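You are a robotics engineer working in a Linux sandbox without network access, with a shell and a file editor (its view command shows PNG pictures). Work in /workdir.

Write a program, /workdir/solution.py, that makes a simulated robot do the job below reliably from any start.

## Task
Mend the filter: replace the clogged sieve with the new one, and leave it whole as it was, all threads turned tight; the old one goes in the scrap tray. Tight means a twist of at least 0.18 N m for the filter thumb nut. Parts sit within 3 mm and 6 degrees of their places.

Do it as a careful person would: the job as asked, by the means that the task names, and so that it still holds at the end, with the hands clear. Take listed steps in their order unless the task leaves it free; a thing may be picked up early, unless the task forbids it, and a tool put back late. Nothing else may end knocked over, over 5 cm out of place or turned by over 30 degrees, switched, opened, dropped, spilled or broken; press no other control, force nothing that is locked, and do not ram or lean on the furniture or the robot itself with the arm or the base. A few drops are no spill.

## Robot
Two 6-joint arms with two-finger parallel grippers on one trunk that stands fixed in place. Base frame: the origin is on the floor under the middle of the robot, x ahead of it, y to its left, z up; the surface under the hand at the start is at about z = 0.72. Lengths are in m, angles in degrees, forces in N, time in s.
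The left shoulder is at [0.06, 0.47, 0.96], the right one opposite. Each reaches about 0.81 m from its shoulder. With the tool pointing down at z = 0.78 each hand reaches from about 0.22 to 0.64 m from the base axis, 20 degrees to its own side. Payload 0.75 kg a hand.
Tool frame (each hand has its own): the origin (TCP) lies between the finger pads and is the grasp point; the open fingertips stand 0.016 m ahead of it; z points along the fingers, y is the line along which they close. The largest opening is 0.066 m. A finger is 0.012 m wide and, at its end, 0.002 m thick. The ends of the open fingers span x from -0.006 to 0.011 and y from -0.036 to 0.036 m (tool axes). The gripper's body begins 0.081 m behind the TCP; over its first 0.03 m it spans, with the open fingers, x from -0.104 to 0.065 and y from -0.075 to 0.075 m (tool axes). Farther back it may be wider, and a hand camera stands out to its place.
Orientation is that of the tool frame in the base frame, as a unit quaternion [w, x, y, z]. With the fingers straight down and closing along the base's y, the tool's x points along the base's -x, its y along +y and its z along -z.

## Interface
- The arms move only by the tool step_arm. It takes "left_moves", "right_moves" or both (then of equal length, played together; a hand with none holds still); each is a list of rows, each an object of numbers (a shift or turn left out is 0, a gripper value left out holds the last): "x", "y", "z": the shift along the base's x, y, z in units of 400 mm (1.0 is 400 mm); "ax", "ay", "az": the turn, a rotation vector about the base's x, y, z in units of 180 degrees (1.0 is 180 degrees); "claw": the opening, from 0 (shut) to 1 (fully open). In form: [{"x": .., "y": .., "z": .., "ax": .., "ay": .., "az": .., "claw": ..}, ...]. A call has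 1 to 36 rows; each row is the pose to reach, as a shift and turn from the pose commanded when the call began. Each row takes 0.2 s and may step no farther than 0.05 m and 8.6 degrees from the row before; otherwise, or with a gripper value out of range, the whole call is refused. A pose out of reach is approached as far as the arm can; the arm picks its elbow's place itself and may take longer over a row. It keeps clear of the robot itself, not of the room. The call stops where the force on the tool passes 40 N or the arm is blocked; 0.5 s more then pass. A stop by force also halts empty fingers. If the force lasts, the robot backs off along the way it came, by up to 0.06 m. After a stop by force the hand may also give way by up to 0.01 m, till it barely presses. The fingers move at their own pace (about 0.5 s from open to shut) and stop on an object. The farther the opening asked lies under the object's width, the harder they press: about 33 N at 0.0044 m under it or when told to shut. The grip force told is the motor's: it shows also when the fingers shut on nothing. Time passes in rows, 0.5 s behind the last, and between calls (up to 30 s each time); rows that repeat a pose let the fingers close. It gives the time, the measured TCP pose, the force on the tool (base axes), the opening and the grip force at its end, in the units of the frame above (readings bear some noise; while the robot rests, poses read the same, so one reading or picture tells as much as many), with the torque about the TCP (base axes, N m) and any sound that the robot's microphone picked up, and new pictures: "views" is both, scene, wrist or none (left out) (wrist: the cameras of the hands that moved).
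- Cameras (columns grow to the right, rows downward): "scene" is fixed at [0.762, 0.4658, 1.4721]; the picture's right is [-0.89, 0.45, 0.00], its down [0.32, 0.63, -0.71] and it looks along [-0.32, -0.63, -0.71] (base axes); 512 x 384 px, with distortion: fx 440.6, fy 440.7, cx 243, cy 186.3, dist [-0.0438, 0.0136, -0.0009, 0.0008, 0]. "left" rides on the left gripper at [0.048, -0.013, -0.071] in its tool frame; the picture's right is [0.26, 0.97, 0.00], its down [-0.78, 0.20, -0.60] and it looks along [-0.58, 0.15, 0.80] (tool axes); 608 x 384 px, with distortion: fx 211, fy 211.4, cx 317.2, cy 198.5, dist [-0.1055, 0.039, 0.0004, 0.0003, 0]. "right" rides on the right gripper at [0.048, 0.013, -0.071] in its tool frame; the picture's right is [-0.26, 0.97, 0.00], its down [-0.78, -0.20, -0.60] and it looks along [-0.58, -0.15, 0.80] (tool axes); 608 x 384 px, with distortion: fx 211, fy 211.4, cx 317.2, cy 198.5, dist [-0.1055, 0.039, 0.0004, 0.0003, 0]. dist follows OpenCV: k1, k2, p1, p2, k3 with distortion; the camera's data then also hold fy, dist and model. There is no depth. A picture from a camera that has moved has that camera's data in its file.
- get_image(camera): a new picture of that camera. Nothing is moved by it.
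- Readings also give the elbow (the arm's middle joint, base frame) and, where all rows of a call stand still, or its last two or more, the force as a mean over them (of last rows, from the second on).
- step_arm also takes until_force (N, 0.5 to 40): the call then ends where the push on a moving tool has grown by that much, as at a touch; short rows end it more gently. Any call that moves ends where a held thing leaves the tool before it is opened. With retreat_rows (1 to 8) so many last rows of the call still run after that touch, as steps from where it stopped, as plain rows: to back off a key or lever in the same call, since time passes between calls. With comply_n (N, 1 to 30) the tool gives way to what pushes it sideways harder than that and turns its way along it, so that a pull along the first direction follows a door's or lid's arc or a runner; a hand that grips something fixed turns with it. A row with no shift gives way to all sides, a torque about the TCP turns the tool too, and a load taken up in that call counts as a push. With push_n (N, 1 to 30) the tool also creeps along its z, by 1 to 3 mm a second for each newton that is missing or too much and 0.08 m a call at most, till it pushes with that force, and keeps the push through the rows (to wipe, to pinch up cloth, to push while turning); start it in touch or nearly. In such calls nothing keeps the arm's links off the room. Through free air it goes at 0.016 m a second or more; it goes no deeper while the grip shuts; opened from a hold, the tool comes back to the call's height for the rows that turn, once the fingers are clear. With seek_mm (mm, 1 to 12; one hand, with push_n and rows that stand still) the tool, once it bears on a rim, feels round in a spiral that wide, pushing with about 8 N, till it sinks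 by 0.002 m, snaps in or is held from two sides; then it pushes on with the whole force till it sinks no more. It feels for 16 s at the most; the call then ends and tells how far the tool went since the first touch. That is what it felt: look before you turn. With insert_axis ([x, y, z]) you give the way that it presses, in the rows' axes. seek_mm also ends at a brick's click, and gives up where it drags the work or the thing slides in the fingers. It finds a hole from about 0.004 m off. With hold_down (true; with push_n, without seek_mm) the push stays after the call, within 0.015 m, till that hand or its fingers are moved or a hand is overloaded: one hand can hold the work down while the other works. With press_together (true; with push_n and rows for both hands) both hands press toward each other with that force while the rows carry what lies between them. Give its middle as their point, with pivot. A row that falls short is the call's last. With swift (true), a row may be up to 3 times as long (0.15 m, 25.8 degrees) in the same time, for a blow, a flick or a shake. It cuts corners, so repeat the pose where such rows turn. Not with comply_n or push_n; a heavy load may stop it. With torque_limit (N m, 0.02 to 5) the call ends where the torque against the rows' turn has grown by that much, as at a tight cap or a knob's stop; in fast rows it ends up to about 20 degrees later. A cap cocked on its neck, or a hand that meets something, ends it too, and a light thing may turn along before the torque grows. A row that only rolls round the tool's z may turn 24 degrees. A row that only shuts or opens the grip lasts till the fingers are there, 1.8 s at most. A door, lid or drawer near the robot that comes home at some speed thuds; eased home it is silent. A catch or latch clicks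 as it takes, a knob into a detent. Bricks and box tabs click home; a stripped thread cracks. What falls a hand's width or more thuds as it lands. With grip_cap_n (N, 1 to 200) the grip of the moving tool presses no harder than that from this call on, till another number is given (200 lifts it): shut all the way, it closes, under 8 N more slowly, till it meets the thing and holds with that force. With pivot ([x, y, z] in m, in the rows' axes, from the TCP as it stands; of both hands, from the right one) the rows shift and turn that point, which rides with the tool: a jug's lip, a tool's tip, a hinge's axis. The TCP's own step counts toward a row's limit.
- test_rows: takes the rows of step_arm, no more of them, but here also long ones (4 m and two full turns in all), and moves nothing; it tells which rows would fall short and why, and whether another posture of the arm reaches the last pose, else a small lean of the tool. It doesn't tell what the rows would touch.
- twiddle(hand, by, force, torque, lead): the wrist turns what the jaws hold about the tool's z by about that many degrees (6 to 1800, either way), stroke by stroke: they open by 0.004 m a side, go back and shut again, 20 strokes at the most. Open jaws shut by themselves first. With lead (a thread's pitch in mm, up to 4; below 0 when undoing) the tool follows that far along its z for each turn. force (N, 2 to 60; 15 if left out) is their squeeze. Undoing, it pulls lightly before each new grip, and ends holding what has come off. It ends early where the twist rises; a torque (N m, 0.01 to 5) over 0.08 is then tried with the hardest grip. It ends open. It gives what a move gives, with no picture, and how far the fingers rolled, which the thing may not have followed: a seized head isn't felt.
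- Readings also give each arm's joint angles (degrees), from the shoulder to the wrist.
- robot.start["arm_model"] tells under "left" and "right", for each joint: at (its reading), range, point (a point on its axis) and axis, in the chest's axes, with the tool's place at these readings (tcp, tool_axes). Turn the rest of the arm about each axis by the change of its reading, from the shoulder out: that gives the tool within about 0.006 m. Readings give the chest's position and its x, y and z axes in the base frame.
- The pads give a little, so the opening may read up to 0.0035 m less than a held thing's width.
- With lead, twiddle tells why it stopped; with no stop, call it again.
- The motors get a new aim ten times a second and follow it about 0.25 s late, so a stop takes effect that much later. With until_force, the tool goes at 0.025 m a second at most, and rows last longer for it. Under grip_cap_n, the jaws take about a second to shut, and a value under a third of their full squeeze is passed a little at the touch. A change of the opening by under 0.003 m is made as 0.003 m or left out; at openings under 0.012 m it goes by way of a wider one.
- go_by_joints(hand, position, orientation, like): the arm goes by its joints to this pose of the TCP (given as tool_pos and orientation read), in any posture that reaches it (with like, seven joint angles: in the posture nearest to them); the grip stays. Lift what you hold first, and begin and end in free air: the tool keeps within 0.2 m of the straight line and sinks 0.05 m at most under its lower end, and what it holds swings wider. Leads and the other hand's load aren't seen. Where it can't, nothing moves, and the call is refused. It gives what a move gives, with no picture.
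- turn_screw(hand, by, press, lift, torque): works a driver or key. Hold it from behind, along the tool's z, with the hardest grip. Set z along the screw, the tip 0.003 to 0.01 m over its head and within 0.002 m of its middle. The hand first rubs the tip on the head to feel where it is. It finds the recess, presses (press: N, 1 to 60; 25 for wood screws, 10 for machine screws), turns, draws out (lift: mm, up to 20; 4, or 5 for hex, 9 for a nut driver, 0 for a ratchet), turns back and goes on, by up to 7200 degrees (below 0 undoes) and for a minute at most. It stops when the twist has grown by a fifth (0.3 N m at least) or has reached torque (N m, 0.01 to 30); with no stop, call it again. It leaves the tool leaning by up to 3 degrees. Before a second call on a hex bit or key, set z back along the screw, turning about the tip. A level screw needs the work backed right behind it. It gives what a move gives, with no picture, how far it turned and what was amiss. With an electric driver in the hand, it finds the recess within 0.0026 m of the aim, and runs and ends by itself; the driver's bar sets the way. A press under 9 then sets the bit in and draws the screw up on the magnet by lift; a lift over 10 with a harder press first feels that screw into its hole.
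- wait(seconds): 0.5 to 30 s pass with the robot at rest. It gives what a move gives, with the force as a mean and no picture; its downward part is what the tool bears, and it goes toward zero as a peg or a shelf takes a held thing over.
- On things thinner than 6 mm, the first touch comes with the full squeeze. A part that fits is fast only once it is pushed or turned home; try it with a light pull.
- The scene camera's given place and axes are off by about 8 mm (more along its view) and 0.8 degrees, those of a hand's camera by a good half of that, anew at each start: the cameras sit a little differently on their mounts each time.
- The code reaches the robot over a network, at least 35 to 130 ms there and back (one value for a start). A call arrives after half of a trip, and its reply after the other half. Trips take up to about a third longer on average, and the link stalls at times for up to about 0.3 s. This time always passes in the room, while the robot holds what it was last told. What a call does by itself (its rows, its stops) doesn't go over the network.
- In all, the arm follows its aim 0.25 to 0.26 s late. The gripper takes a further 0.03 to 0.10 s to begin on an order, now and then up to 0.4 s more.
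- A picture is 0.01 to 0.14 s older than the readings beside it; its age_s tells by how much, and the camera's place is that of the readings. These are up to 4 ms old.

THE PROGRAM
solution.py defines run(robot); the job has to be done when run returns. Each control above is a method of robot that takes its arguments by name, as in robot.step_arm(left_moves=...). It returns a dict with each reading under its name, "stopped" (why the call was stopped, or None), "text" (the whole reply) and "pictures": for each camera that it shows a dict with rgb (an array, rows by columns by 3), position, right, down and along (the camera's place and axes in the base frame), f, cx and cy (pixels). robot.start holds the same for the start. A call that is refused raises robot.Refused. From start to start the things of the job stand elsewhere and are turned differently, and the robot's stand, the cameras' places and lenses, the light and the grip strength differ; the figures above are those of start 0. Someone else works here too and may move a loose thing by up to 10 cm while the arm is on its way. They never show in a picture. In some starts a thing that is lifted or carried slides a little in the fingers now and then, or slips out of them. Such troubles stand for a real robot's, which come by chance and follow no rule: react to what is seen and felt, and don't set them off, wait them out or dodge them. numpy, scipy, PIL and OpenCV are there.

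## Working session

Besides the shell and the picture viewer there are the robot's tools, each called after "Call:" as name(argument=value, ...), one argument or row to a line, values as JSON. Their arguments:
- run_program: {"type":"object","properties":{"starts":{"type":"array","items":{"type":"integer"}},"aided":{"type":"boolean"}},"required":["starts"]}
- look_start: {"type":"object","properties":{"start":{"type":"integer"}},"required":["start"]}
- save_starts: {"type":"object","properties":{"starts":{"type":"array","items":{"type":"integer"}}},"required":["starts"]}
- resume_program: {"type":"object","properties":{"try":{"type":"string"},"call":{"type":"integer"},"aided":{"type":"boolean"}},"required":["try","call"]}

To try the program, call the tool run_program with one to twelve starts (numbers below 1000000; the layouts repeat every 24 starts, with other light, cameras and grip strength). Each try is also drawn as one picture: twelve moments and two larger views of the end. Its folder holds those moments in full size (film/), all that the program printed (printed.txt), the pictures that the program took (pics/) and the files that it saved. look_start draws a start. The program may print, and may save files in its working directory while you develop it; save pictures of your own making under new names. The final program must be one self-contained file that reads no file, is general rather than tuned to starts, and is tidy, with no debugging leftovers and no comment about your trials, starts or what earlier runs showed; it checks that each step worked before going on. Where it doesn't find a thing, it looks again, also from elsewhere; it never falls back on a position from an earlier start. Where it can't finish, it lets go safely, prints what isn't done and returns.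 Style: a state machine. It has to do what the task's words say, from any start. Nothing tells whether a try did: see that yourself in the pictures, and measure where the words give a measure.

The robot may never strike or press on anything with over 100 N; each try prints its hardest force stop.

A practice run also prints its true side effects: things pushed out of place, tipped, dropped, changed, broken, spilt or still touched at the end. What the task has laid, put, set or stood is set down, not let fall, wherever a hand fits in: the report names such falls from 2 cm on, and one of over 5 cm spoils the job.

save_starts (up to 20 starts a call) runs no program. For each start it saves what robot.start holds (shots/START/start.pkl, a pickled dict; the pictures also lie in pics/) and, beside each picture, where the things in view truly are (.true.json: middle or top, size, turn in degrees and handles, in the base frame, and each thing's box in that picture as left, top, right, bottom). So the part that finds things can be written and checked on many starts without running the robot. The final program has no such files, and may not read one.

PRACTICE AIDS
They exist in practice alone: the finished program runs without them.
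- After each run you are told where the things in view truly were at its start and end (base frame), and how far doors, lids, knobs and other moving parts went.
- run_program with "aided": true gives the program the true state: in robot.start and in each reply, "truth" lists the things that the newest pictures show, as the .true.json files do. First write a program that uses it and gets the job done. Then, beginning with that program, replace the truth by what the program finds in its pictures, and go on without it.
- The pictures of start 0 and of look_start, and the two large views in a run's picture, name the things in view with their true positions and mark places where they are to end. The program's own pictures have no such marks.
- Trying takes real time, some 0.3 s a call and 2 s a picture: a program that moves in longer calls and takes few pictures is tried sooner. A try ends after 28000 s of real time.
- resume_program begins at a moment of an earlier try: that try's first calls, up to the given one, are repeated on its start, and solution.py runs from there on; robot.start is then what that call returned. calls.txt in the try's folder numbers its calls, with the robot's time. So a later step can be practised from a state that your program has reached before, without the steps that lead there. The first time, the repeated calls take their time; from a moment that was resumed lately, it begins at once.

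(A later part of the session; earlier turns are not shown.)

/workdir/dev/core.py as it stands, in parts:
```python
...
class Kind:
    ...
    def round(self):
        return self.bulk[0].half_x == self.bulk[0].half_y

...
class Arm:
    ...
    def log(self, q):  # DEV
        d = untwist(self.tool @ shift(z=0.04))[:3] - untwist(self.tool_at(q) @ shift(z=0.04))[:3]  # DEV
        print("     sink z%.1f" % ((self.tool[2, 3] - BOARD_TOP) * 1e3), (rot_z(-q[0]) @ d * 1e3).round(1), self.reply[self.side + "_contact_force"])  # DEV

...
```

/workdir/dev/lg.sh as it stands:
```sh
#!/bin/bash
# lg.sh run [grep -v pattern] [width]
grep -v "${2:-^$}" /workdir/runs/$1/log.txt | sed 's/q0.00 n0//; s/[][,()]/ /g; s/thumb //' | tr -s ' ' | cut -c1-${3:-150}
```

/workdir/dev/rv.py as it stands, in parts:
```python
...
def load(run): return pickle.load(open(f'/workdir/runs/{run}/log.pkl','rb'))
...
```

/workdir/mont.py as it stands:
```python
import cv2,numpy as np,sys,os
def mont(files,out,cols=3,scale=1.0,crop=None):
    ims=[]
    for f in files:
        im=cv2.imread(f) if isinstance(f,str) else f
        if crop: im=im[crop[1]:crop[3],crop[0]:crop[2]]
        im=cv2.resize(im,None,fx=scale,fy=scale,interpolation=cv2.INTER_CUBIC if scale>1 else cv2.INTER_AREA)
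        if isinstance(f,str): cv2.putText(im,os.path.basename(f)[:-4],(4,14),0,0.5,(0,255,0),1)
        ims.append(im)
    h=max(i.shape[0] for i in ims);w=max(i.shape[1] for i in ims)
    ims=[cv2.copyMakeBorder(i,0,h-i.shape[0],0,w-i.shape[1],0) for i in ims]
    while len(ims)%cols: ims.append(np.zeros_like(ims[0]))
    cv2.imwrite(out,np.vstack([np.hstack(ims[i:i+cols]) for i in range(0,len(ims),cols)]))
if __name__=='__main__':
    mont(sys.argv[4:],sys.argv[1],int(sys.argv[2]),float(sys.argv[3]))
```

Call:
run_program(
  starts=[0,5,7,14],
  aided=true,
)

```text
start 0: the program ran to its end; ended at 2053 s after 1449 calls; force stops 0; side effects: sf nut0 is still touched; picture: runs/042_start0/film.png
truly, at the start (base frame, m): filter housing middle [0.492, -0.121, 0.78], turned -122.0 degrees; new sieve middle [0.633, 0.131, 0.755], turned -134.0 degrees; baffle ring middle [0.483, -0.115, 0.775], turned -122.0 degrees; filter dome middle [0.483, -0.115, 0.782], turned -122.0 degrees; clamp bar middle [0.483, -0.115, 0.81], turned -122.0 degrees; filter thumb nut middle [0.515, -0.064, 0.823], turned -122.0 degrees; filter thumb nut middle [0.451, -0.166, 0.823], turned -122.0 degrees; scrap tray top [0.33, -0.209, 0.732], turned -134.0 degrees; filter service board middle [0.465, -0.041, 0.724], turned -134.0 degrees; scrap tray middle [0.33, -0.209, 0.74], turned -134.0 degrees; sliding glass door middle [0.542, -0.712, 1.112], slid to 1.15 (shut 0.0, open 1.15)
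truly, at the end (base frame, m): filter housing middle [0.493, -0.119, 0.78], turned -121.0 degrees; new sieve middle [0.484, -0.113, 0.771], turned -164.0 degrees; baffle ring middle [0.484, -0.113, 0.775], turned -61.0 degrees; filter dome middle [0.484, -0.114, 0.782], turned -117.0 degrees; clamp bar middle [0.484, -0.114, 0.81], turned -121.0 degrees; filter thumb nut middle [0.515, -0.062, 0.824], turned -54.0 degrees; clogged sieve middle [0.334, -0.21, 0.759], turned -127.0 degrees; scrap tray top [0.331, -0.209, 0.732], turned -134.0 degrees; filter service board middle [0.466, -0.04, 0.724], turned -134.0 degrees; scrap tray middle [0.331, -0.209, 0.74], turned -134.0 degrees; filter leaflet middle [0.761, -0.202, 0.853], turned -135.0 degrees
truly, parts that move: sliding glass door slides from 0 (shut) to 1150 (open) mm: 1150 at the start, 1150 to 1150 on the way, 1150 at the end
RECOVER baffle ring 0.0461 [ 0.4781 -0.1103  0.7941]
Setback: the baffle ring doesn't go in
RECOVER baffle ring 0.0461 [ 0.4781 -0.109   0.791 ]
STOPPED 1421 stopped in row 15 (right hand): the held thing left the tool; the commanded pose is now the measured one
Setback: stopped in row 15 (right hand): the held thing left the tool; the commanded pose is now the measured one
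RECOVER thumb nut 0.0189 [ 0.4971 -0.043   0.8385]
STOPPED 1449 stopped in row 7 (right hand): the held thing left the tool; the commanded pose is now the measured one
Setback: stopped in row 7 (right hand): the held thing left the tool; the commanded pose is now the measured one
== 1424 t2020 screw_on thumb nut +0.06 [32s]

start 5: the program ran to its end; ended at 649 s after 449 calls; force stops 0; side effects: none; picture: runs/042_start5/film.png
truly, at the start (base frame, m): filter housing middle [0.4, -0.067, 0.78], turned -127.0 degrees; new sieve middle [0.634, 0.075, 0.755], turned -136.0 degrees; baffle ring middle [0.392, -0.061, 0.775], turned -127.0 degrees; filter dome middle [0.392, -0.061, 0.782], turned -127.0 degrees; clamp bar middle [0.392, -0.061, 0.81], turned -127.0 degrees; filter thumb nut middle [0.428, -0.013, 0.823], turned -127.0 degrees; filter thumb nut middle [0.355, -0.108, 0.823], turned -127.0 degrees; scrap tray top [0.323, -0.257, 0.732], turned -136.0 degrees; filter service board middle [0.462, -0.093, 0.724], turned -136.0 degrees; filter leaflet middle [0.642, -0.373, 0.853], turned -134.0 degrees; scrap tray middle [0.323, -0.257, 0.74], turned -136.0 degrees
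truly, at the end (base frame, m): filter housing middle [0.4, -0.067, 0.78], turned -127.0 degrees; new sieve middle [0.392, -0.061, 0.771], turned -144.0 degrees; baffle ring middle [0.224, -0.174, 0.736], turned -78.0 degrees; filter dome middle [0.458, -0.249, 0.766], turned -147.0 degrees; clamp bar middle [0.5, -0.12, 0.734], turned -120.0 degrees; filter thumb nut middle [0.553, -0.174, 0.735], turned 160.0 degrees; filter thumb nut middle [0.402, -0.324, 0.735], turned 63.0 degrees; clogged sieve middle [0.32, -0.259, 0.759], turned -134.0 degrees; scrap tray top [0.323, -0.257, 0.732], turned -136.0 degrees; scrap tray middle [0.323, -0.257, 0.74], turned -136.0 degrees; filter service board middle [0.462, -0.093, 0.724], turned -136.0 degrees
truly, parts that move: sliding glass door slides from 0 (shut) to 1150 (open) mm: 1150 at the start, 1150 to 1150 on the way, 1150 at the end
RECOVER baffle ring 0.0654 [ 0.265  -0.1423  0.8606]
Setback: no hand can take the baffle ring
RECOVER baffle ring 0.0654 [ 0.2651 -0.142   0.8915]
Setback: no hand can take the baffle ring
RECOVER baffle ring 0.0654 [ 0.2639 -0.1428  0.9222]
Setback: no hand can take the baffle ring
RECOVER baffle ring 0.0654 [ 0.2634 -0.1429  0.9534]
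Setback: no hand can take the baffle ring
== 449 t648 take baffle ring +0.00 [16s]

start 7: the program ran to its end; ended at 1851 s after 1595 calls; force stops 0; side effects: none; picture: runs/042_start7/film.png
truly, at the start (base frame, m): filter housing middle [0.551, 0.116, 0.78], turned -103.0 degrees; new sieve middle [0.467, 0.393, 0.755], turned -90.0 degrees; baffle ring middle [0.54, 0.119, 0.775], turned -103.0 degrees; filter dome middle [0.54, 0.119, 0.782], turned -103.0 degrees; clamp bar middle [0.54, 0.119, 0.81], turned -103.0 degrees; filter thumb nut middle [0.554, 0.177, 0.823], turned -103.0 degrees; filter thumb nut middle [0.527, 0.06, 0.823], turned -103.0 degrees; scrap tray top [0.488, -0.062, 0.732], turned -90.0 degrees; scrap tray middle [0.488, -0.062, 0.74], turned -90.0 degrees; filter service board middle [0.468, 0.153, 0.724], turned -90.0 degrees; filter leaflet middle [0.76, 0.115, 0.853], turned -90.0 degrees
truly, at the end (base frame, m): filter housing middle [0.534, 0.116, 0.78], turned -115.0 degrees; baffle ring middle [0.524, 0.121, 0.775], turned -118.0 degrees; filter dome middle [0.524, 0.121, 0.782], turned -105.0 degrees; clamp bar middle [0.524, 0.121, 0.81], turned -116.0 degrees; filter thumb nut middle [0.549, 0.175, 0.824], turned 157.0 degrees; filter thumb nut middle [0.498, 0.067, 0.823], turned -51.0 degrees; clogged sieve middle [0.463, -0.038, 0.759], turned -138.0 degrees; scrap tray top [0.488, -0.062, 0.732], turned -90.0 degrees
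MOVED scrap tray
STOPPED 1273 stopped in row 3 (left hand): the held thing left the tool; the commanded pose is now the measured one
Setback: stopped in row 3 (left hand): the held thing left the tool; the commanded pose is now the measured one
RECOVER thumb nut 0.0 [0.5035 0.058  0.8446]
Setback: the nut doesn't come tight
RECOVER thumb nut 0.0262 [0.4989 0.0753 0.8387]
== 1594 t1847 finish thumb nut +0.06 [33s]

start 14: the program ran to its end; ended at 1759 s after 1512 calls; force stops 0; side effects: none; picture: runs/042_start14/film.png
truly, at the start (base frame, m): filter housing middle [0.484, -0.093, 0.78], turned -126.0 degrees; new sieve middle [0.654, 0.126, 0.755], turned -132.0 degrees; baffle ring middle [0.476, -0.087, 0.775], turned -126.0 degrees; filter dome middle [0.476, -0.087, 0.782], turned -126.0 degrees; clamp bar middle [0.476, -0.087, 0.81], turned -126.0 degrees; filter thumb nut middle [0.511, -0.038, 0.823], turned -126.0 degrees; filter thumb nut middle [0.441, -0.136, 0.823], turned -126.0 degrees; scrap tray top [0.363, -0.224, 0.732], turned -132.0 degrees; scrap tray middle [0.363, -0.224, 0.74], turned -132.0 degrees; filter service board middle [0.493, -0.052, 0.724], turned -132.0 degrees; filter leaflet middle [0.782, -0.211, 0.853], turned -141.0 degrees
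truly, at the end (base frame, m): filter housing middle [0.49, -0.068, 0.78], turned -149.0 degrees; new sieve middle [0.485, -0.059, 0.771], turned 52.0 degrees; baffle ring middle [0.484, -0.058, 0.775], turned -176.0 degrees; filter dome middle [0.485, -0.058, 0.782], turned -149.0 degrees; clamp bar middle [0.484, -0.058, 0.81], turned -150.0 degrees; filter thumb nut middle [0.536, -0.028, 0.823], turned 176.0 degrees; filter thumb nut middle [0.433, -0.089, 0.823], turned 29.0 degrees; clogged sieve middle [0.362, -0.225, 0.759], turned -130.0 degrees; scrap tray top [0.363, -0.225, 0.732], turned -132.0 degrees; scrap tray middle [0.363, -0.225, 0.74], turned -132.0 degrees; sliding glass door middle [0.577, -0.747, 1.112], slid to 1.15 (shut 0.0, open 1.15); caddy leaflet middle [0.278, -0.816, 0.853], turned -135.0 degrees
truly, parts that move: sliding glass door slides from 0 (shut) to 1150 (open) mm: 1150 at the start, 1150 to 1150 on the way, 1150 at the end
== 1510 t1750 finish thumb nut +0.06 [34s]
```

```bash
cd /workdir; for s in 0 5 7 14; do echo "--- $s"; grep "^==\|^[A-Z]" runs/042_start$s/log.txt | grep -v "choose" | sed 's/thumb //; s/\[[0-9]*s\]//' | cut -c1-70 | awk '{printf "%s | ", $0} END {print ""}' | sed 's/== //g; s/ t[0-9]* / /g; s/+0.00//g' ; done
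```

```text
--- 0
0 find_filter   | 0 survey   | 33 unscrew nut +0.06  | 136 set_down nut +0.06  | 151 unscrew nut -0.06  | 223 set_down nut -0.06  | 238 take clamp bar   | 250 set_down clamp bar   | 264 take filter dome   | 279 set_down filter dome   | 296 take baffle ring   | 318 set_down baffle ring   | 336 take clogged sieve   | 351 scrap clogged sieve   | 365 take new sieve   | 385 fit new sieve   | 418 take baffle ring   | 433 fit baffle ring   | Setback: the baffle ring doesn't go home | 464 recover baffle ring   | RECOVER baffle ring 0.0461 [ 0.4761 -0.1101  0.7907] | 467 fit baffle ring   | Setback: the baffle ring doesn't go home | 561 recover baffle ring   | RECOVER baffle ring 0.0461 [ 0.4766 -0.1097  0.7908] | 564 fit baffle ring   | Setback: the baffle ring doesn't go home | 636 recover baffle ring   | RECOVER baffle ring 0.0461 [ 0.477  -0.1091  0.7906] | 639 fit baffle ring   | Setback: the baffle ring doesn't go home | 698 recover baffle ring   | RECOVER baffle ring 0.0461 [ 0.4771 -0.109   0.7907] | 701 fit baffle ring   | Setback: the baffle ring doesn't go in | 862 recover baffle ring   | RECOVER baffle ring 0.0461 [ 0.4781 -0.1103  0.7941] | 865 fit baffle ring   | Setback: the baffle ring doesn't go in | 1053 recover baffle ring   | RECOVER baffle ring 0.0461 [ 0.4781 -0.109   0.791 ] | 1056 fit baffle ring   | 1099 take filter dome   | 1110 fit filter dome   | 1153 take clamp bar   | 1171 fit clamp bar   | 1214 take nut -0.06  | 1225 fit nut -0.06  | 1243 screw_on nut -0.06  | 1313 take nut +0.06  | 1324 fit nut +0.06  | 1347 screw_on nut +0.06  | STOPPED 1421 stopped in row 15 (right hand): the held thing left the | Setback: stopped in row 15 (right hand): the held thing left the tool; | 1421 recover nut +0.06  | RECOVER nut 0.0189 [ 0.4971 -0.043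   0.8385] | 1424 screw_on nut +0.06  | STOPPED 1449 stopped in row 7 (right hand): the held thing left the to | Setback: stopped in row 7 (right hand): the held thing left the tool;  | 
--- 5
0 find_filter   | 0 survey   | 33 unscrew nut +0.06  | 131 set_down nut +0.06  | 146 unscrew nut -0.06  | 236 set_down nut -0.06  | 251 take clamp bar   | 263 set_down clamp bar   | 278 take filter dome   | 290 set_down filter dome   | 305 take baffle ring   | 317 set_down baffle ring   | 333 take clogged sieve   | 347 scrap clogged sieve   | 361 take new sieve   | 384 fit new sieve   | 422 take baffle ring   | 428 take baffle ring   | Setback: no hand can take the baffle ring | 428 recover baffle ring   | RECOVER baffle ring 0.0654 [ 0.2649 -0.146   0.7659] | 431 take baffle ring   | Setback: no hand can take the baffle ring | 431 recover baffle ring   | RECOVER baffle ring 0.0654 [ 0.2648 -0.1446  0.7964] | 434 take baffle ring   | Setback: no hand can take the baffle ring | 434 recover baffle ring   | RECOVER baffle ring 0.0654 [ 0.2655 -0.1429  0.8282] | 437 take baffle ring   | Setback: no hand can take the baffle ring | 437 recover baffle ring   | RECOVER baffle ring 0.0654 [ 0.265  -0.1423  0.8606] | 440 take baffle ring   | Setback: no hand can take the baffle ring | 440 recover baffle ring   | RECOVER baffle ring 0.0654 [ 0.2651 -0.142   0.8915] | 443 take baffle ring   | Setback: no hand can take the baffle ring | 443 recover baffle ring   | RECOVER baffle ring 0.0654 [ 0.2639 -0.1428  0.9222] | 446 take baffle ring   | Setback: no hand can take the baffle ring | 446 recover baffle ring   | RECOVER baffle ring 0.0654 [ 0.2634 -0.1429  0.9534] | 449 take baffle ring   | Setback: no hand can take the baffle ring | 
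--- 7
0 find_filter   | 0 survey   | 34 unscrew nut +0.06  | 128 set_down nut +0.06  | 146 unscrew nut -0.06  | 289 set_down nut -0.06  | MOVED scrap tray | 296 set_down nut -0.06  | 312 take clamp bar   | 333 set_down clamp bar   | 349 take filter dome   | 367 set_down filter dome   | 384 take baffle ring   | 398 set_down baffle ring   | 414 take clogged sieve   | 427 scrap clogged sieve   | 442 take new sieve   | 458 fit new sieve   | 496 take baffle ring   | 511 fit baffle ring   | 546 take filter dome   | 560 fit filter dome   | 614 take clamp bar   | 625 fit clamp bar   | 625 set_down clamp bar   | 639 take clamp bar   | 651 fit clamp bar   | 651 set_down clamp bar   | 665 take clamp bar   | 677 fit clamp bar   | 719 take nut -0.06  | 731 fit nut -0.06  | 754 screw_on nut -0.06  | 882 take nut +0.06  | 898 fit nut +0.06  | 916 screw_on nut +0.06  | 993 tighten nut +0.06  | 1039 tighten nut -0.06  | STOPPED 1273 stopped in row 3 (left hand): the held thing left the too | Setback: stopped in row 3 (left hand): the held thing left the tool; | 1273 recover nut -0.06  | RECOVER nut 0.0 [0.5035 0.058  0.8446] | 1276 tighten nut -0.06  | Setback: the nut doesn't come tight | 1473 recover nut -0.06  | RECOVER nut 0.0262 [0.4989 0.0753 0.8387] | 1476 tighten nut -0.06  | 1557 tighten nut +0.06  | 1594 finish nut +0.06  | 
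--- 14
0 find_filter   | 0 survey   | 33 unscrew nut +0.06  | 117 set_down nut +0.06  | 133 unscrew nut -0.06  | 222 set_down nut -0.06  | 238 take clamp bar   | 258 set_down clamp bar   | 274 take filter dome   | 286 set_down filter dome   | 301 take baffle ring   | 313 set_down baffle ring   | 329 take clogged sieve   | 342 scrap clogged sieve   | 356 take new sieve   | 360 take new sieve   | 362 take new sieve   | 378 set_down new sieve   | 394 take new sieve   | 407 fit new sieve   | 434 take baffle ring   | 449 fit baffle ring   | 490 take filter dome   | 503 fit filter dome   | 553 take clamp bar   | 566 fit clamp bar   | 599 take nut -0.06  | 612 fit nut -0.06  | 633 screw_on nut -0.06  | 702 take nut +0.06  | 714 fit nut +0.06  | 733 screw_on nut +0.06  | 1290 tighten nut +0.06  | 1394 tighten nut -0.06  | 1438 tighten nut +0.06  | 1510 finish nut +0.06  | 
```

```bash
cd /workdir; for s in 0 5 7 14; do ls -l --time-style=full-iso runs/042_start$s/cp | sort -k7 | sed -n '2p;$p' | awk '{print $7,$9}'; ls runs/042_start$s/pics | grep -c png; done; dev/lg.sh 042_start14 "track\|sink\|choose" 130 | awk '$2>=733 || $1>=733' | sed -n '1,75p' | sed 's/ | [-0-9. ]* o/ o/'
```

```text
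11:30:28.676345677 0000_find_filter.pkl
12:39:04.175712124 1424_screw_on.pkl
180
11:30:26.079150852 0000_find_filter.pkl
11:46:37.534013259 0449_take.pkl
84
11:30:28.642919439 0000_find_filter.pkl
12:17:59.887361112 1594_finish.pkl
197
11:30:28.582084523 0000_find_filter.pkl
12:13:16.218132100 1510_finish.pkl
188
== 0 t0 find_filter 0s 
== 0 t0 survey 1s 
 5 r fingers q0.97 n60 3.7 4.2 -0.3 o65.9 F -14.2 -12.6 -3.1 Mz -0.12 
 5 r sight q0.82 n348 -10.7 -4.4 -1.1 o65.9 F -14.2 -12.6 -3.1 Mz -0.12 
 7 r fingers q0.97 n60 -0.0 -0.0 -0.0 o65.9 F -9.2 -9.4 0.2 Mz 0.1 
 7 r sight q0.73 n254 -0.5 3.0 -0.6 o65.9 F -9.2 -9.4 0.2 Mz 0.1 
 9 r fingers q0.97 n60 0.1 -0.0 -0.0 o65.9 F 8.1 8.1 -2.3 Mz 0.09 
 9 r sight q0.76 n315 -2.1 -1.3 -0.0 o65.9 F 8.1 8.1 -2.3 Mz 0.09 
 11 r fingers q0.98 n60 0.1 0.0 -0.1 o65.9 F 10.1 10.1 -1.7 Mz -0.1 
 11 r sight q0.84 n310 0.0 0.8 0.1 o65.9 F 10.1 10.1 -1.7 Mz -0.1 
 13 r sight q0.80 n299 -0.0 0.1 0.2 o65.9 F -14.5 -12.7 -1.5 Mz -0.1 
 15 r sight q0.72 n283 -0.6 -2.8 -0.5 o65.9 F -14.8 -13.3 -3.1 Mz -0.07 
 17 r sight q0.83 n306 0.7 -0.3 0.1 o65.9 F 10.1 11.0 0.1 Mz 0.08 
 20 l fingers q0.92 n60 -2.7 0.5 -2.3 o65.9 F -11.6 15.5 -2.7 Mz 0.15 
 20 l sight q0.83 n225 -10.3 -9.4 2.7 o65.9 F -11.6 15.5 -2.7 Mz 0.15 
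 22 l fingers q0.96 n60 -0.0 0.0 0.0 o65.9 F 4.5 -4.7 2.1 Mz 0.07 
 22 l sight q0.80 n232 0.3 -0.4 0.3 o65.9 F 4.5 -4.7 2.1 Mz 0.07 
 24 l fingers q0.94 n60 -0.0 0.0 -0.1 o65.9 F -9.7 12.7 -1.8 Mz 0.11 
 24 l sight q0.76 n342 -0.4 1.2 0.2 o65.9 F -9.7 12.7 -1.8 Mz 0.11 
 26 l fingers q0.93 n60 0.0 0.0 -0.1 o65.9 F 0.9 -0.6 2.2 Mz -0.08 
 26 l sight q0.81 n217 -0.1 -0.6 0.6 o65.9 F 0.9 -0.6 2.2 Mz -0.08 
 28 l sight q0.88 n229 0.0 -0.9 0.1 o65.9 F 7.0 -8.6 -2.6 Mz -0.13 
 30 l sight q0.77 n311 -0.5 -0.3 0.3 o65.9 F -4.2 6.5 0.5 Mz -0.15 
 32 l sight q0.80 n198 -0.0 -1.0 0.4 o65.9 F 13.5 -18.6 -1.1 Mz 0.13 
== 33 t0 unscrew nut +0.06 6s 
 36 r nut 0.0 q0.86 n66 0.3 0.3 1.5 o45.0 F -14.8 -14.4 -0.9 Mz 0.1 0.511 -0.038 0.823 -126.0 0 
 40 r nut 0.0 q0.85 n66 0.5 0.5 1.9 o45.0 F -10.0 -10.1 0.9 Mz 0.02 0.511 -0.038 0.823 -126.0 0 
 43 r grasped 0.7 askew 19 -1.4 0.0 3.1 o27.9 F 9.1 9.4 4.1 Mz 0.01 0.511 -0.038 0.823 -126.0 0 
 46 r nut 0.3 q0.79 n66 0.3 -0.0 1.3 o44.8 F 2.7 2.7 -0.1 Mz 0.09 0.511 -0.038 0.823 -126.0 0 
 51 r grasped 0.9 askew 14 -0.8 -0.4 -0.6 o27.2 F 14.0 13.4 0.6 Mz 0.0 0.511 -0.038 0.823 -126.0 0 
 54 r nut 0.3 q0.79 n66 0.3 0.1 0.8 o45.2 F -2.8 -1.8 -2.3 Mz -0.07 0.511 -0.038 0.823 -126.0 0 
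 58 r grasped 0.6 askew 2 0.1 -0.3 0.0 o26.0 F 10.8 10.3 -0.6 Mz 0.03 0.511 -0.038 0.823 -126.0 0 
 60 r rolled 1.4 -1.0 -0.8 o26.0 F -0.1 0.5 2.3 Mz -0.15 0.511 -0.038 0.824 -82.0 0 
 62 r rolled -0.2 0.9 -2.0 o25.8 F 7.5 6.5 2.4 Mz -0.14 0.511 -0.038 0.824 -174.0 0 
 65 r nut 1.4 q0.88 n66 0.1 0.2 1.4 o44.6 F -1.8 -0.4 0.2 Mz 0.12 0.511 -0.038 0.824 -174.0 0 
 70 r grasped 0.6 askew 4 -0.1 -0.5 0.1 o26.2 F 1.2 2.4 -0.1 Mz -0.06 0.511 -0.038 0.824 -174.0 0 
 71 r rolled -0.6 0.5 0.3 o26.0 F 11.6 11.6 2.8 Mz -0.16 0.511 -0.038 0.826 142.0 0 
 74 r nut 2.5 q0.86 n66 0.1 0.1 1.0 o44.8 F 5.5 6.0 1.0 Mz 0.07 0.511 -0.038 0.826 142.0 0 
 76 r grasped 0.8 askew 4 -0.5 -0.1 0.7 o26.2 F 2.4 1.8 1.0 Mz 0.02 0.511 -0.038 0.826 142.0 0 
 77 r rolled -0.6 0.7 1.3 o26.2 F 2.8 2.7 1.1 Mz -0.11 0.511 -0.038 0.827 96.0 0 
 80 r nut 3.6 q0.86 n66 0.2 0.0 1.5 o45.0 F -6.5 -6.7 -2.2 Mz 0.08 0.511 -0.038 0.827 97.0 0 
 87 r grasped 1.0 askew 4 -1.7 -0.2 1.1 o26.2 F 12.7 10.8 3.0 Mz 0.06 0.511 -0.038 0.827 97.0 0 
 88 r rolled -0.5 0.6 1.0 o26.2 F 3.9 3.6 0.2 Mz -0.11 0.511 -0.038 0.828 51.0 0 
 91 r nut 4.7 q0.90 n66 0.1 0.1 0.9 o45.0 F -4.7 -5.5 -0.9 Mz 0.11 0.511 -0.038 0.828 51.0 0 
 95 r grasped 1.0 askew 2 -0.0 -0.3 -0.9 o26.0 F -3.9 -4.0 1.0 Mz 0.05 0.511 -0.038 0.828 51.0 0 
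 96 r rolled -0.2 0.4 -0.7 o26.0 F 5.3 4.9 0.9 Mz -0.12 0.511 -0.038 0.829 6.0 0 
 99 r nut 5.8 q0.92 n66 0.3 0.1 1.9 o45.0 F -10.4 -11.2 -1.2 Mz 0.08 0.511 -0.038 0.829 6.0 0 
 103 r grasped 0.8 askew 4 -0.3 -0.2 0.6 o26.2 F -5.2 -6.7 -1.1 Mz 0.05 0.511 -0.038 0.829 6.0 0 
 104 r rolled -0.1 0.8 1.0 o26.0 F -7.7 -7.5 0.0 Mz -0.13 0.511 -0.038 0.83 -38.0 0 
 107 r nut 7.1 q0.90 n66 0.2 0.1 1.4 o45.0 F -2.9 -3.4 0.0 Mz 0.11 0.511 -0.038 0.83 -38.0 0 
 112 r grasped 1.0 askew 4 0.4 -0.2 0.0 o26.2 F 8.0 8.7 0.0 Mz 0.0 0.511 -0.038 0.83 -38.0 0 
 113 r rolled -0.3 0.2 1.5 o26.6 F 1.2 0.2 -0.3 Mz -0.01 0.51 -0.038 0.832 -83.0 5 
 115 r pull 7.4 o25.1 F 16.8 16.6 -3.2 Mz 0.04 0.511 -0.038 0.838 -82.0 3 
 117 r hold q0.89 n46 -0.4 -0.4 0.9 o25.1 F 0.6 1.0 -5.6 Mz 0.01 0.509 -0.039 0.846 -82.0 3 
== 117 t0 set_down nut +0.06 7s 
 121 r hold q0.64 n46 -0.2 0.0 0.0 o25.1 F 1.8 2.1 3.9 Mz -0.03 0.451 -0.27 0.824 -137.0 2 
 123 r hold q0.81 n46 0.0 0.2 0.0 o25.1 F 1.4 1.3 2.7 Mz -0.02 0.451 -0.273 0.769 -137.0 3 
 130 r rests 1.0 o25.1 F -6.5 -4.2 11.7 Mz -0.05 0.453 -0.272 0.736 -137.0 3 
 133 r recognise nut q0.92 n66 -0.0 0.3 0.2 o45.0 F 0.3 -0.5 -5.5 Mz -0.04 0.454 -0.272 0.735 -137.0 0 
== 133 t0 unscrew nut -0.06 8s 
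 136 r nut 0.0 q0.92 n66 0.5 0.3 1.4 o45.0 F -9.0 -9.3 -0.2 Mz 0.11 0.441 -0.136 0.823 -126.0 0 
 140 r nut 0.0 q0.73 n66 0.6 0.3 1.0 o45.0 F 0.4 -0.2 -0.6 Mz -0.07 0.441 -0.136 0.823 -126.0 0 
 144 r grasped 0.8 askew 9 -0.4 0.0 0.8 o26.8 F 1.1 0.1 0.3 Mz 0.02 0.441 -0.136 0.823 -126.0 0 
 147 r nut 0.0 q0.75 n66 0.7 0.7 0.9 o44.8 F 1.3 0.6 -1.2 Mz -0.08 0.441 -0.136 0.823 -126.0 0 
 149 r grasped 1.0 askew 17 0.0 -0.1 0.5 o27.4 F 2.1 1.7 0.4 Mz -0.04 0.441 -0.136 0.823 -126.0 0 
 152 r nut 0.0 q0.68 n66 0.4 0.2 1.2 o45.4 F 1.7 2.8 -1.0 Mz 0.12 0.441 -0.136 0.823 -126.0 0 
 161 r grasped 0.8 askew 1 0.2 0.1 -0.3 o25.8 F -3.0 -4.0 -0.6 Mz 0.04 0.441 -0.136 0.823 -126.0 0 
 163 r rolled 0.5 -0.5 -0.4 o25.1 F -0.9 -0.7 -0.1 Mz -0.13 0.441 -0.136 0.824 -82.0 0 
 165 r rolled 0.4 1.1 0.0 o25.6 F -3.6 -3.1 0.2 Mz -0.08 0.441 -0.136 0.824 -180.0 0 
 168 r nut 1.1 q0.64 n66 0.2 -0.0 1.1 o44.6 F -1.4 -1.2 -1.5 Mz 0.1 0.441 -0.136 0.824 -179.0 0 
 171 r grasped 0.6 askew 1 0.3 0.2 -0.4 o25.8 F -4.3 -2.9 -0.1 Mz -0.05 0.441 -0.136 0.824 -179.0 0 
 172 r rolled 0.4 0.4 -0.2 o25.6 F 0.4 1.2 0.7 Mz -0.03 0.441 -0.136 0.826 135.0 0 
 175 r nut 2.1 q0.63 n66 0.0 0.1 0.9 o44.6 F -0.9 -0.2 -0.4 Mz 0.06 0.441 -0.136 0.826 136.0 0 
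 179 r grasped 0.9 askew 0 1.1 0.3 -0.0 o25.6 F 0.4 2.2 -0.6 Mz -0.06 0.441 -0.136 0.826 136.0 0 
 180 r rolled 1.2 0.7 0.5 o25.6 F -0.9 -0.5 1.3 Mz -0.09 0.441 -0.136 0.827 91.0 0 
```

```bash
cd /workdir; cat > dev/rg.sh <<'E'
#!/bin/bash
# rg.sh run from to [grep -v pattern] [width]
awk -v a=$2 -v b=$3 '{ if ($1=="==") n=$2; else if ($1 ~ /^[0-9]+$/) n=$1; if (n>=a && n<=b) print }' /workdir/runs/$1/log.txt | grep -v "${4:-track\|sink\|choose}" | sed 's/q0.00 n0//; s/[][,()]/ /g; s/thumb //; s/-0\.0 /0 /g; s/ 0\.0 / 0 /g' | tr -s ' ' | cut -c1-${5:-130}
E
chmod +x dev/rg.sh; dev/rg.sh 042_start14 714 1290 | sed 's/ | [-0-9. ]* o/ o/' | awk 'NR<=70'
```

```text
 714 r hold q0.96 n46 0.4 0 0.1 o26.8 F -0.5 0.5 -6.8 Mz -0.07 0.454 -0.271 0.756 -138.0 0 
== 714 t0 fit nut +0.06 24s 
 718 r hold q0.96 n46 -0.3 0 0.1 o26.8 F 1.4 0.6 3.5 Mz -0.04 0.51 -0.039 0.841 -142.0 0 
 721 r over gate 0 0.5 1.8 o26.8 F 6.9 8.2 0.8 Mz -0.12 0.511 -0.038 0.842 -142.0 0 
 729 r in gate -1.0 0.5 -9.0 o26.8 F 7.2 6.6 5.1 Mz 0.03 0.51 -0.038 0.831 -143.0 0 
 730 r rests 0.6 o26.8 F -1.7 -0.8 6.3 Mz -0.05 0.51 -0.038 0.831 -143.0 0 
 733 r examine nut q0.94 n66 -0.5 0.3 0.5 o44.6 F 10.1 9.4 -2.3 Mz 0.01 0.51 -0.038 0.831 -143.0 0 
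== 733 t0 screw_on nut +0.06 24s 
 735 r nut 7.5 q0.95 n66 -0.4 -0.2 1.5 o44.6 F -13.1 -13.9 -1.8 Mz -0.07 0.51 -0.038 0.831 -143.0 0 
 740 r nut 7.5 q0.83 n66 0 0 0.6 o44.6 F 11.9 11.5 0.3 Mz -0.04 0.51 -0.038 0.831 -143.0 0 
 751 r grasped 0.8 askew 19 1.0 0.4 0.1 o28.3 F 11.4 11.8 1.1 Mz 0.02 0.51 -0.038 0.831 -143.0 0 
 754 r nut 7.5 q0.86 n66 0 -0.2 1.3 o45.4 F -0.1 0 -1.5 Mz -0.03 0.51 -0.038 0.831 -143.0 0 
 758 r grasped 1.0 askew 5 -1.5 0 -1.3 o26.4 F -4.1 -2.4 0.4 Mz -0.03 0.51 -0.038 0.833 -143.0 0 
 761 r nut 7.5 q0.89 n66 0 -0.1 0.7 o45.4 F 5.4 4.7 0 Mz -0.09 0.51 -0.038 0.831 -143.0 0 
 770 r grasped 0.8 askew 5 0.2 0.1 -0.6 o26.4 F -8.2 -7.2 0.2 Mz -0.01 0.511 -0.038 0.831 -141.0 1 
 773 r nut 7.5 q0.86 n66 0.3 -0.4 1.7 o45.4 F 0.3 -0.6 1.2 Mz 0.13 0.511 -0.038 0.831 -141.0 0 
 785 r nut 7.6 q0.88 n66 0.1 -0.2 0.7 o45.4 F 8.0 8.0 0.4 Mz 0.08 0.511 -0.038 0.831 -141.0 0 
 797 r nut 7.6 q0.86 n66 0 -0.1 0.5 o45.4 F 10.6 9.5 -0.3 Mz 0.11 0.511 -0.038 0.831 -141.0 0 
 809 r grasped 1.4 askew 5 -0.2 0.1 1.1 o26.4 F 13.3 12.6 0.3 Mz 0.02 0.511 -0.038 0.831 -141.0 0 
 810 r rolled -0.2 -1.1 7.3 o26.0 F 8.6 7.8 1.6 Mz 0.09 0.51 -0.038 0.83 -94.0 0 
 813 r nut 6.5 q0.87 n66 -0.1 0.1 0.8 o45.0 F -5.0 -4.1 0.5 Mz -0.06 0.529 -0.028 0.83 -162.0 0 
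 825 r grasped 1.5 askew 19 -1.1 1.5 2.3 o28.7 F 7.2 5.3 0 Mz 0.04 0.529 -0.028 0.83 -162.0 0 
 828 r nut 6.5 q0.89 n58 -0.1 -0.2 1.2 o44.6 F 4.8 4.1 -1.5 Mz 0.09 0.529 -0.028 0.83 -162.0 0 
 840 r nut 6.5 q0.91 n65 0 -0.1 0.6 o44.6 F 12.8 13.2 2.6 Mz -0.03 0.529 -0.028 0.83 -162.0 0 
 852 r grasped 1.8 askew 19 -1.7 0.5 1.6 o27.9 F 3.4 4.3 1.0 Mz -0.06 0.529 -0.028 0.83 -162.0 0 
 855 r nut 6.5 q0.85 n66 -0.1 0 1.0 o45.0 F 6.0 5.5 -0.4 Mz -0.07 0.529 -0.028 0.83 -162.0 0 
 868 r grasped 1.5 askew 19 -2.2 0.3 1.9 o28.7 F 1.9 2.2 0 Mz -0.07 0.529 -0.028 0.83 -162.0 0 
 871 r nut 6.5 q0.92 n59 0 -0.3 1.0 o44.8 F 3.4 3.6 -1.0 Mz 0.07 0.529 -0.028 0.83 -162.0 0 
 883 r nut 6.5 q0.86 n58 -0.1 -0.5 1.4 o44.6 F 2.9 2.1 -2.9 Mz 0.04 0.529 -0.028 0.83 -162.0 0 
 895 r grasped 3.3 askew 19 -3.0 1.0 2.9 o28.1 F 2.4 2.9 -0.2 Mz -0.07 0.529 -0.028 0.83 -162.0 0 
 896 r rolled 0.8 -0.7 0 o26.4 F 2.7 1.7 0.7 Mz 0.13 0.529 -0.028 0.829 -96.0 0 
 899 r nut 5.5 q0.84 n66 0 0.1 0.9 o45.4 F 3.5 4.1 0.1 Mz -0.08 0.529 -0.028 0.829 -96.0 0 
 911 r grasped 1.4 askew 11 -3.2 0.6 2.0 o27.0 F -5.7 -6.5 0.5 Mz -0.04 0.529 -0.028 0.829 -96.0 0 
 914 r nut 5.5 q0.84 n66 0 0.3 1.2 o44.8 F 10.7 11.8 -0.1 Mz -0.07 0.529 -0.028 0.829 -96.0 0 
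 926 r grasped 1.3 askew 14 -1.7 0 1.0 o27.2 F -3.4 -3.1 -0.3 Mz -0.04 0.529 -0.028 0.829 -94.0 0 
 929 r nut 5.5 q0.83 n66 -0.1 0.2 0.9 o45.0 F 7.4 6.5 0.2 Mz 0.1 0.529 -0.028 0.829 -94.0 0 
 944 r nut 5.5 q0.87 n59 0 0 1.3 o44.6 F 5.8 5.8 -1.9 Mz 0.11 0.529 -0.028 0.829 -94.0 0 
 956 r grasped 1.5 askew 17 -2.0 0.1 1.2 o27.4 F 3.7 3.5 -0.4 Mz -0.08 0.529 -0.028 0.829 -94.0 0 
 959 r nut 5.5 q0.86 n66 -0.2 0.5 0.7 o45.4 F -5.2 -3.8 0.3 Mz -0.09 0.529 -0.028 0.829 -94.0 0 
 971 r grasped 2.0 askew 14 -1.9 0.2 2.8 o27.2 F -12.1 -11.1 1.0 Mz -0.06 0.529 -0.028 0.829 -94.0 0 
 972 r rolled -0.4 -0.6 0.5 o26.4 F 5.8 5.6 2.1 Mz 0.1 0.529 -0.028 0.828 -52.0 0 
 975 r nut 4.4 q0.83 n66 -0.1 0.2 0.9 o45.4 F -8.0 -6.3 -0.5 Mz -0.13 0.529 -0.028 0.828 -52.0 0 
 987 r grasped 1.4 askew 11 -0.9 0.2 1.4 o27.0 F 11.6 11.0 1.6 Mz -0.08 0.529 -0.028 0.828 -52.0 0 
 990 r nut 4.4 q0.88 n66 0 0.2 1.4 o44.8 F 1.2 2.4 0 Mz -0.09 0.529 -0.028 0.828 -52.0 0 
 1002 r grasped 1.6 askew 17 -1.1 0.3 0.6 o27.4 F 8.8 8.1 0.4 Mz -0.05 0.529 -0.028 0.828 -51.0 0 
 1005 r nut 4.4 q0.89 n66 0 0 0.9 o45.4 F 7.9 6.4 -0.3 Mz 0.07 0.529 -0.028 0.828 -51.0 0 
 1017 r nut 4.4 q0.90 n62 0 0.1 1.1 o45.4 F 10.1 9.2 -0.1 Mz 0.1 0.529 -0.028 0.828 -51.0 0 
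 1029 r nut 4.4 q0.91 n60 0 0 1.2 o45.4 F -3.4 -4.1 -1.3 Mz 0.08 0.529 -0.028 0.828 -51.0 0 
 1041 r nut 4.4 q0.90 n63 0 0 1.1 o45.4 F -1.8 -2.6 -1.6 Mz 0.1 0.529 -0.028 0.828 -51.0 0 
 1053 r grasped 3.4 askew 19 -4.0 0.3 3.9 o27.9 F 1.8 2.6 0.1 Mz 0.09 0.529 -0.028 0.828 -51.0 0 
 1054 r rolled 0.6 -0.7 1.9 o26.4 F 7.9 6.7 1.7 Mz 0.12 0.529 -0.029 0.827 -6.0 0 
 1057 r nut 3.3 q0.91 n66 0 0.2 0.6 o45.4 F 5.5 5.8 -0.3 Mz -0.09 0.536 -0.026 0.827 56.0 0 
 1069 r grasped 1.8 askew 19 -2.6 0.9 2.6 o28.9 F -6.3 -6.3 0.1 Mz -0.08 0.536 -0.027 0.827 57.0 0 
 1072 r nut 3.3 q0.91 n56 0 -0.4 1.2 o44.8 F -2.3 -2.8 -2.1 Mz 0.1 0.536 -0.027 0.827 57.0 0 
 1084 r nut 3.3 q0.89 n61 -0.1 -0.3 1.1 o44.8 F 8.5 8.3 0 Mz 0.06 0.536 -0.027 0.827 57.0 0 
 1096 r grasped 2.0 askew 17 -1.0 1.2 1.4 o27.4 F 7.8 8.0 0.9 Mz -0.03 0.536 -0.027 0.827 57.0 0 
 1099 r nut 3.3 q0.93 n66 0 -0.1 0.8 o45.4 F 4.5 4.9 0.8 Mz -0.09 0.536 -0.027 0.827 57.0 0 
 1111 r nut 3.3 q0.90 n66 0 -0.1 0.8 o45.4 F 7.5 7.8 -0.9 Mz 0.09 0.536 -0.027 0.827 57.0 0 
 1123 r nut 3.3 q0.90 n66 0 0 0.6 o45.4 F 9.4 9.1 -0.5 Mz 0.1 0.536 -0.027 0.827 57.0 0 
 1135 r grasped 2.1 askew 19 -3.6 1.1 2.4 o29.1 F -4.6 -3.8 -0.2 Mz 0.04 0.536 -0.027 0.827 59.0 0 
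 1136 r rolled -1.1 -0.5 0.4 o26.0 F 5.2 5.5 2.2 Mz -0.06 0.536 -0.027 0.826 127.0 0 
 1139 r nut 2.2 q0.84 n66 -0.1 0 1.0 o45.0 F 0.2 0.6 -0.2 Mz -0.09 0.536 -0.027 0.826 127.0 0 
 1151 r nut 2.2 q0.89 n66 0 -0.1 1.4 o45.0 F 11.5 10.0 -1.5 Mz 0.06 0.536 -0.027 0.826 127.0 0 
 1163 r nut 2.2 q0.87 n66 -0.1 -0.1 1.0 o45.0 F -7.3 -6.4 -1.4 Mz 0.1 0.536 -0.027 0.826 127.0 0 
 1175 r nut 2.2 q0.85 n66 0.1 0 0.9 o45.0 F 6.4 6.7 -0.7 Mz 0.11 0.536 -0.027 0.826 127.0 0 
 1187 r nut 2.2 q0.85 n64 0 0 1.3 o45.0 F 10.9 10.6 -1.3 Mz 0.05 0.536 -0.027 0.826 127.0 0 
 1199 r nut 2.2 q0.87 n66 0 0 0.9 o45.0 F 0 0.7 -1.0 Mz 0.09 0.536 -0.027 0.826 127.0 0 
 1211 r grasped 2.9 askew 14 -3.8 1.0 1.2 o27.2 F -1.7 -1.4 0.7 Mz 0.1 0.536 -0.027 0.826 127.0 0 
 1212 r rolled -0.4 -0.6 -1.1 o27.0 F 5.4 4.4 1.3 Mz 0.01 0.536 -0.027 0.825 -180.0 0 
 1215 r nut 1.2 q0.87 n66 -0.1 0.2 0.6 o44.8 F -2.2 -1.2 0.5 Mz -0.07 0.536 -0.027 0.825 -180.0 0 
```

```bash
cd /workdir; cat dev/rv.py | head -40; cat dev/cmds.py
```

```text
import sys,pickle;sys.path.insert(0,'/workdir/dev');sys.path.insert(0,'/workdir')
from core import *
import core
from mont import mont
np.set_printoptions(precision=2,suppress=True,linewidth=170)
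def load(run): return pickle.load(open(f'/workdir/runs/{run}/log.pkl','rb'))
def pic(p):
    p=dict(p)
    if isinstance(p['rgb'],tuple): p['rgb']=cv2.imdecode(p['rgb'][1],cv2.IMREAD_COLOR)
    return p
def fits(run,keep=lambda f:True):
    out=[];p=None;truth=None
    for name,kw,o in load(run):
        if name=='get_image': p=o['pictures'][kw['camera']];truth=o.get('truth')
        if name=='note' and kw=='fit' and keep(o): out.append(dict(o,pic=p,truth=truth))
    return out
def shot(f,masked=True):
    s=Shot(pic(f['pic']));s.camera=f['camera']
    if masked:
        for side in(-1,1): s.hide(apply(f['tool'],np.concatenate([finger_corners(side,f['opening'],b) for b in(0,.03,.06)])),4)
    return s
KN={'scrap tray':'TRAY','clogged sieve':'OLD_SIEVE','new sieve':'NEW_SIEVE','baffle ring':'RING','filter dome':'DOME','clamp bar':'BAR','thumb nut':'NUT'}
def kind(f): return getattr(core,KN[f['part']])
def model(f): return f['model'] if f['model'] is not None else kind(f).model+kind(f).holes
def bgr(f): return np.ascontiguousarray(pic(f['pic'])['rgb'][...,::-1])
def crop(f,mod=None,place=None,half=80,scale=3,dots=True,at=(0,0,.02),label=None):
    s=shot(f);mod=model(f) if mod is None else mod;place=f['pose'] if place is None else place
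    im=cv2.resize(bgr(f),None,fx=scale,fy=scale,interpolation=cv2.INTER_CUBIC)
    if dots:
        for a in visible_edges(s,mod,place)[1]: cv2.circle(im,(int((a[0]+.5)*scale),int((a[1]+.5)*scale)),1,(0,255,0),-1)
    c=np.clip(s.project(apply(place,at)).astype(int),half,s.size-half)
    im=im[(c[1]-half)*scale:(c[1]+half)*scale,(c[0]-half)*scale:(c[0]+half)*scale].copy()
    cv2.putText(im,label or '%s %d q%.2f'%(f['text'],f['n'],f['quality']),(4,14),0,.5,(0,255,255),1);return im
def dump(run,a,b,side='right',what=('nut',)):
    for name,kw,o in load(run):
        if isinstance(o,dict) and a<=o.get('n',-1)<=b and side+'_tool_pos' in o and name!='note':
            rows=kw.get(side+'_moves') or [{}]
            tr=[(t['centre'],t['yaw'],t['tilt']) for t in o.get('truth',[]) if any(w in t['name'] for w in what) and 'centre' in t]
            print(o['n'],name[:4],len(rows),o[side+'_tool_pos'],'q',o[side+'_joint angles'][-1],'o',o[side+'_opening'],'g',o[side+'_grip_force'],'F',o[side+'_contact_force'],'Mz',o[side+'_moment'][2],o['stopped'] or '',str(tr).replace(' ',''))
import sys;sys.path.insert(0,'/workdir/dev')
from rv import *
import devjob
def chain(run,cp,side):
    d,_=devjob.load_cp('/workdir/runs/'+cp,None);a=[a for a in d['arms'] if a.side==side][0]
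    print('droop',a.droop,'friction',a.friction)
    P=forward(a.shoulder,a.command);out=[]
    for name,kw,o in load(run):
        if name=='go_by_joints' and kw['hand']==side:
            w,x,y,z=kw['orientation'];P=pose(Rotation.from_quat([x,y,z,w]).as_matrix(),kw['position'])
        if name=='step_arm' and side+'_moves' in kw:
            r=kw[side+'_moves'][-1];P=pose(from_vector(np.array([r['ax'],r['ay'],r['az']])*180)@P[:3,:3],P[:3,3]+.4*np.array([r['x'],r['y'],r['z']]))
            a.note(o);out.append((o['n'],len(kw[side+'_moves']),backward(a.shoulder,P),a.q,o))
    return out
if __name__=='__main__':
    last=None
    for n,k,c,q,o in chain(*sys.argv[1:4]):
        if last is not None and int(sys.argv[4])<=n<=int(sys.argv[5]): print(n,k,'cmd-q',(c-q)[:5],'dq',(q-last)[:5],'o',o[sys.argv[3]+'_opening'])
        last=q
```

```bash
cd /workdir; cat > dev/dq.py <<'E'
import sys;sys.path.insert(0,'/workdir/dev')
from rv import *
run,a,b,side=sys.argv[1],int(sys.argv[2]),int(sys.argv[3]),sys.argv[4]
what=sys.argv[5:] or ['nut']
sh=np.array([.06,.47 if side=='left' else -.47,.96])
for name,kw,o in load(run):
    if isinstance(o,dict) and a<=o.get('n',-1)<=b and name!='note':
        if name=='get_image': print(o['n'],'pic');continue
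        rows=kw.get(side+'_moves') or [{}]
        p=np.array(o[side+'_tool_pos'])
        tr=[(t['centre'],t['yaw'],t['tilt']) for t in o.get('truth',[]) if any(w in t['name'] for w in what) and 'centre' in t]
        tr=min(tr,key=lambda e:np.hypot(*(np.array(e[0])-p)[:2])) if tr else ''
        q=np.delete(o[side+'_joint angles'],2)
        print(o['n'],name[:2],len(rows),'t%.1f'%o['time_s'],(p*1e3).round(1),'q',q,'o%.1f'%(o[side+'_opening']*1e3),'g',o[side+'_grip_force'],'F',o[side+'_contact_force'],'Mz',o[side+'_moment'][2],o['stopped'] or '',str(tr).replace(' ',''),[l[:80] for l in o['text'].splitlines() if not l.startswith(('left','right','chest','time_s','truth'))] or '')
E
python dev/dq.py 042_start14 806 814 right | tr -s ' '; python dev/dq.py 042_start14 1053 1057 right | tr -s ' '
```

```text
806 st 1 t1077.5 [510.1 -41.6 842.5] q [ 44.3 53.8 46.4 -2.5 65.7 -151. ] o45.4 g 0.1 F [-3.5, -3.8, -0.6] Mz -0.03 ([0.511,-0.038,0.831],-141.0,0) 
807 st 1 t1078.2 [510.8 -41.1 842.3] q [ 44.3 53.6 46.9 -2.5 64.8 -151. ] o45.4 g 0.1 F [16.1, 14.7, -2.4] Mz 0.05 ([0.511,-0.038,0.831],-141.0,0) 
808 st 3 t1080.8 [510.9 -41.1 842.7] q [ 44.3 53.5 47.1 -2.5 64.7 -151. ] o26.4 g 6.8 F [14.1, 13.3, 0.3] Mz 0.0 ([0.511,-0.038,0.831],-141.0,0) 
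809 st 3 t1082.0 [510.8 -40.8 842.7] q [ 44.3 53.5 47.1 -2.5 64.7 -151. ] o26.4 g 6.0 F [13.3, 12.6, 0.3] Mz 0.02 ([0.511,-0.038,0.831],-141.0,0) 
810 st 16 t1085.8 [510.9 -39.2 835.5] q [ 44.4 54. 47.6 -2.6 63.4 164.3] o26.0 g 5.7 F [8.6, 7.8, 1.6] Mz 0.09 ([0.51,-0.038,0.83],-94.0,0) 
811 st 3 t1087.0 [509.6 -39.6 834.3] q [ 44.4 54. 47.7 -2.4 63.5 164.3] o45.0 g 0.1 F [-4.0, -3.7, -0.2] Mz -0.09 ([0.51,-0.038,0.83],-95.0,0) 
812 st 16 t1090.7 [501.4 -32.4 834.3] q [ 45.4 53.7 48.2 -2.2 63.3 -148.7] o45.0 g 0.0 F [-5.0, -4.1, 0.5] Mz -0.06 ([0.529,-0.028,0.83],-162.0,0) 
813 pic
814 st 1 t1092.5 [523.6 -32. 838. ] q [ 44.1 55.9 43.7 -2.5 62.9 -149. ] o45.0 g 0.0 F [-14.1, -13.5, 0.4] Mz 0.06 ([0.529,-0.028,0.83],-162.0,0) 
1053 st 3 t1317.1 [525.1 -30.9 835. ] q [ 43.9 54.2 48.3 -2. 57.5 -142.6] o27.9 g 8.6 F [1.8, 2.6, 0.1] Mz 0.09 ([0.529,-0.028,0.828],-51.0,0) 
1054 st 15 t1320.9 [528. -29.8 837.2] q [ 43.8 53.9 48.7 -1.9 56.3 164.4] o26.4 g 5.7 F [7.9, 6.7, 1.7] Mz 0.12 ([0.529,-0.029,0.827],-6.0,0) 
1055 st 3 t1322.0 [527. -30.1 836.7] q [ 43.8 53.9 48.7 -1.8 56.4 164.5] o45.4 g 0.1 F [0.4, -1.2, 0.7] Mz -0.06 ([0.529,-0.029,0.827],-7.0,0) 
1056 st 16 t1325.8 [526.1 -30.4 837.4] q [ 43.8 53.3 49.9 -1.8 55.6 -146.9] o45.4 g 0.1 F [5.5, 5.8, -0.3] Mz -0.09 ([0.536,-0.026,0.827],56.0,0) 
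1057 pic
```

```bash
cd /workdir; cat > dev/drag.py <<'E'
import sys;sys.path.insert(0,'/workdir/dev')
from rv import *
import re,bisect
for run in sys.argv[1:]:
    L=[l.split() for l in open(f'/workdir/runs/{run}/log.txt') if l.startswith('==') and 'choose' not in l]
    ns=[int(l[1]) for l in L];last=None;out=[]
    for name,kw,o in load(run):
        if name=='note' or not isinstance(o,dict): continue
        t=[t for t in o.get('truth',[]) if t['name']=='filter housing' and 'centre' in t]
        if not t: continue
        c=np.r_[np.array(t[0]['centre'][:2])*1e3,t[0]['yaw'],t[0]['tilt']]
        if last is not None and (np.hypot(*(c-last)[:2])>1.9 or abs(c[2]-last[2])>1.5 or c[3]>1.5):
            n=o['n'];k=L[max(bisect.bisect_left(ns,n)-1,0)]
            side='left' if 'left_moves' in kw else 'right';rows=kw.get(side+'_moves',[])
            out.append('%d %s %s r%d o%.0f %s'%(n,k[3],k[-2],len(rows),o[side+'_opening']*1e3,(c-last).round().astype(int).tolist()))
        last=c
    print(run,len(out),' | '.join(out[:25]))
E
python dev/drag.py 042_start0 042_start5 042_start7 042_start14; for s in 0 5 7 14; do grep -A1 "grasped" runs/042_start$s/log.txt | grep -B1 "rolled" | grep grasped | awk '{printf "%s ", $6} END {print ""}'; done
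```

```text
042_start0 0 
042_start5 0 
042_start7 3 745 fit -0.06 r7 o25 [-2, 0, -2, 0] | 1273 tighten -0.06 r3 o0 [-2, 0, -1, 0] | 1518 tighten -0.06 r3 o26 [-2, 0, -1, 0]
042_start14 2 812 screw_on +0.06 r16 o45 [-5, 30, -29, 0] | 1056 screw_on +0.06 r16 o45 [11, -3, 6, 0]
1 1 2 1 2 1 1 5 1 0 0 0 0 0 0 0 0 0 0 0 0 0 0 4 2 1 2 1 2 
1 0 0 0 0 0 0 0 0 0 0 0 0 0 1 0 
0 0 0 0 0 0 0 0 4 1 0 1 2 2 2 0 2 2 2 2 1 2 4 4 0 0 0 0 0 0 0 
2 4 4 4 2 4 4 1 1 0 0 0 0 0 0 1 0 0 0 0 0 0 5 19 14 19 19 14 19 
```

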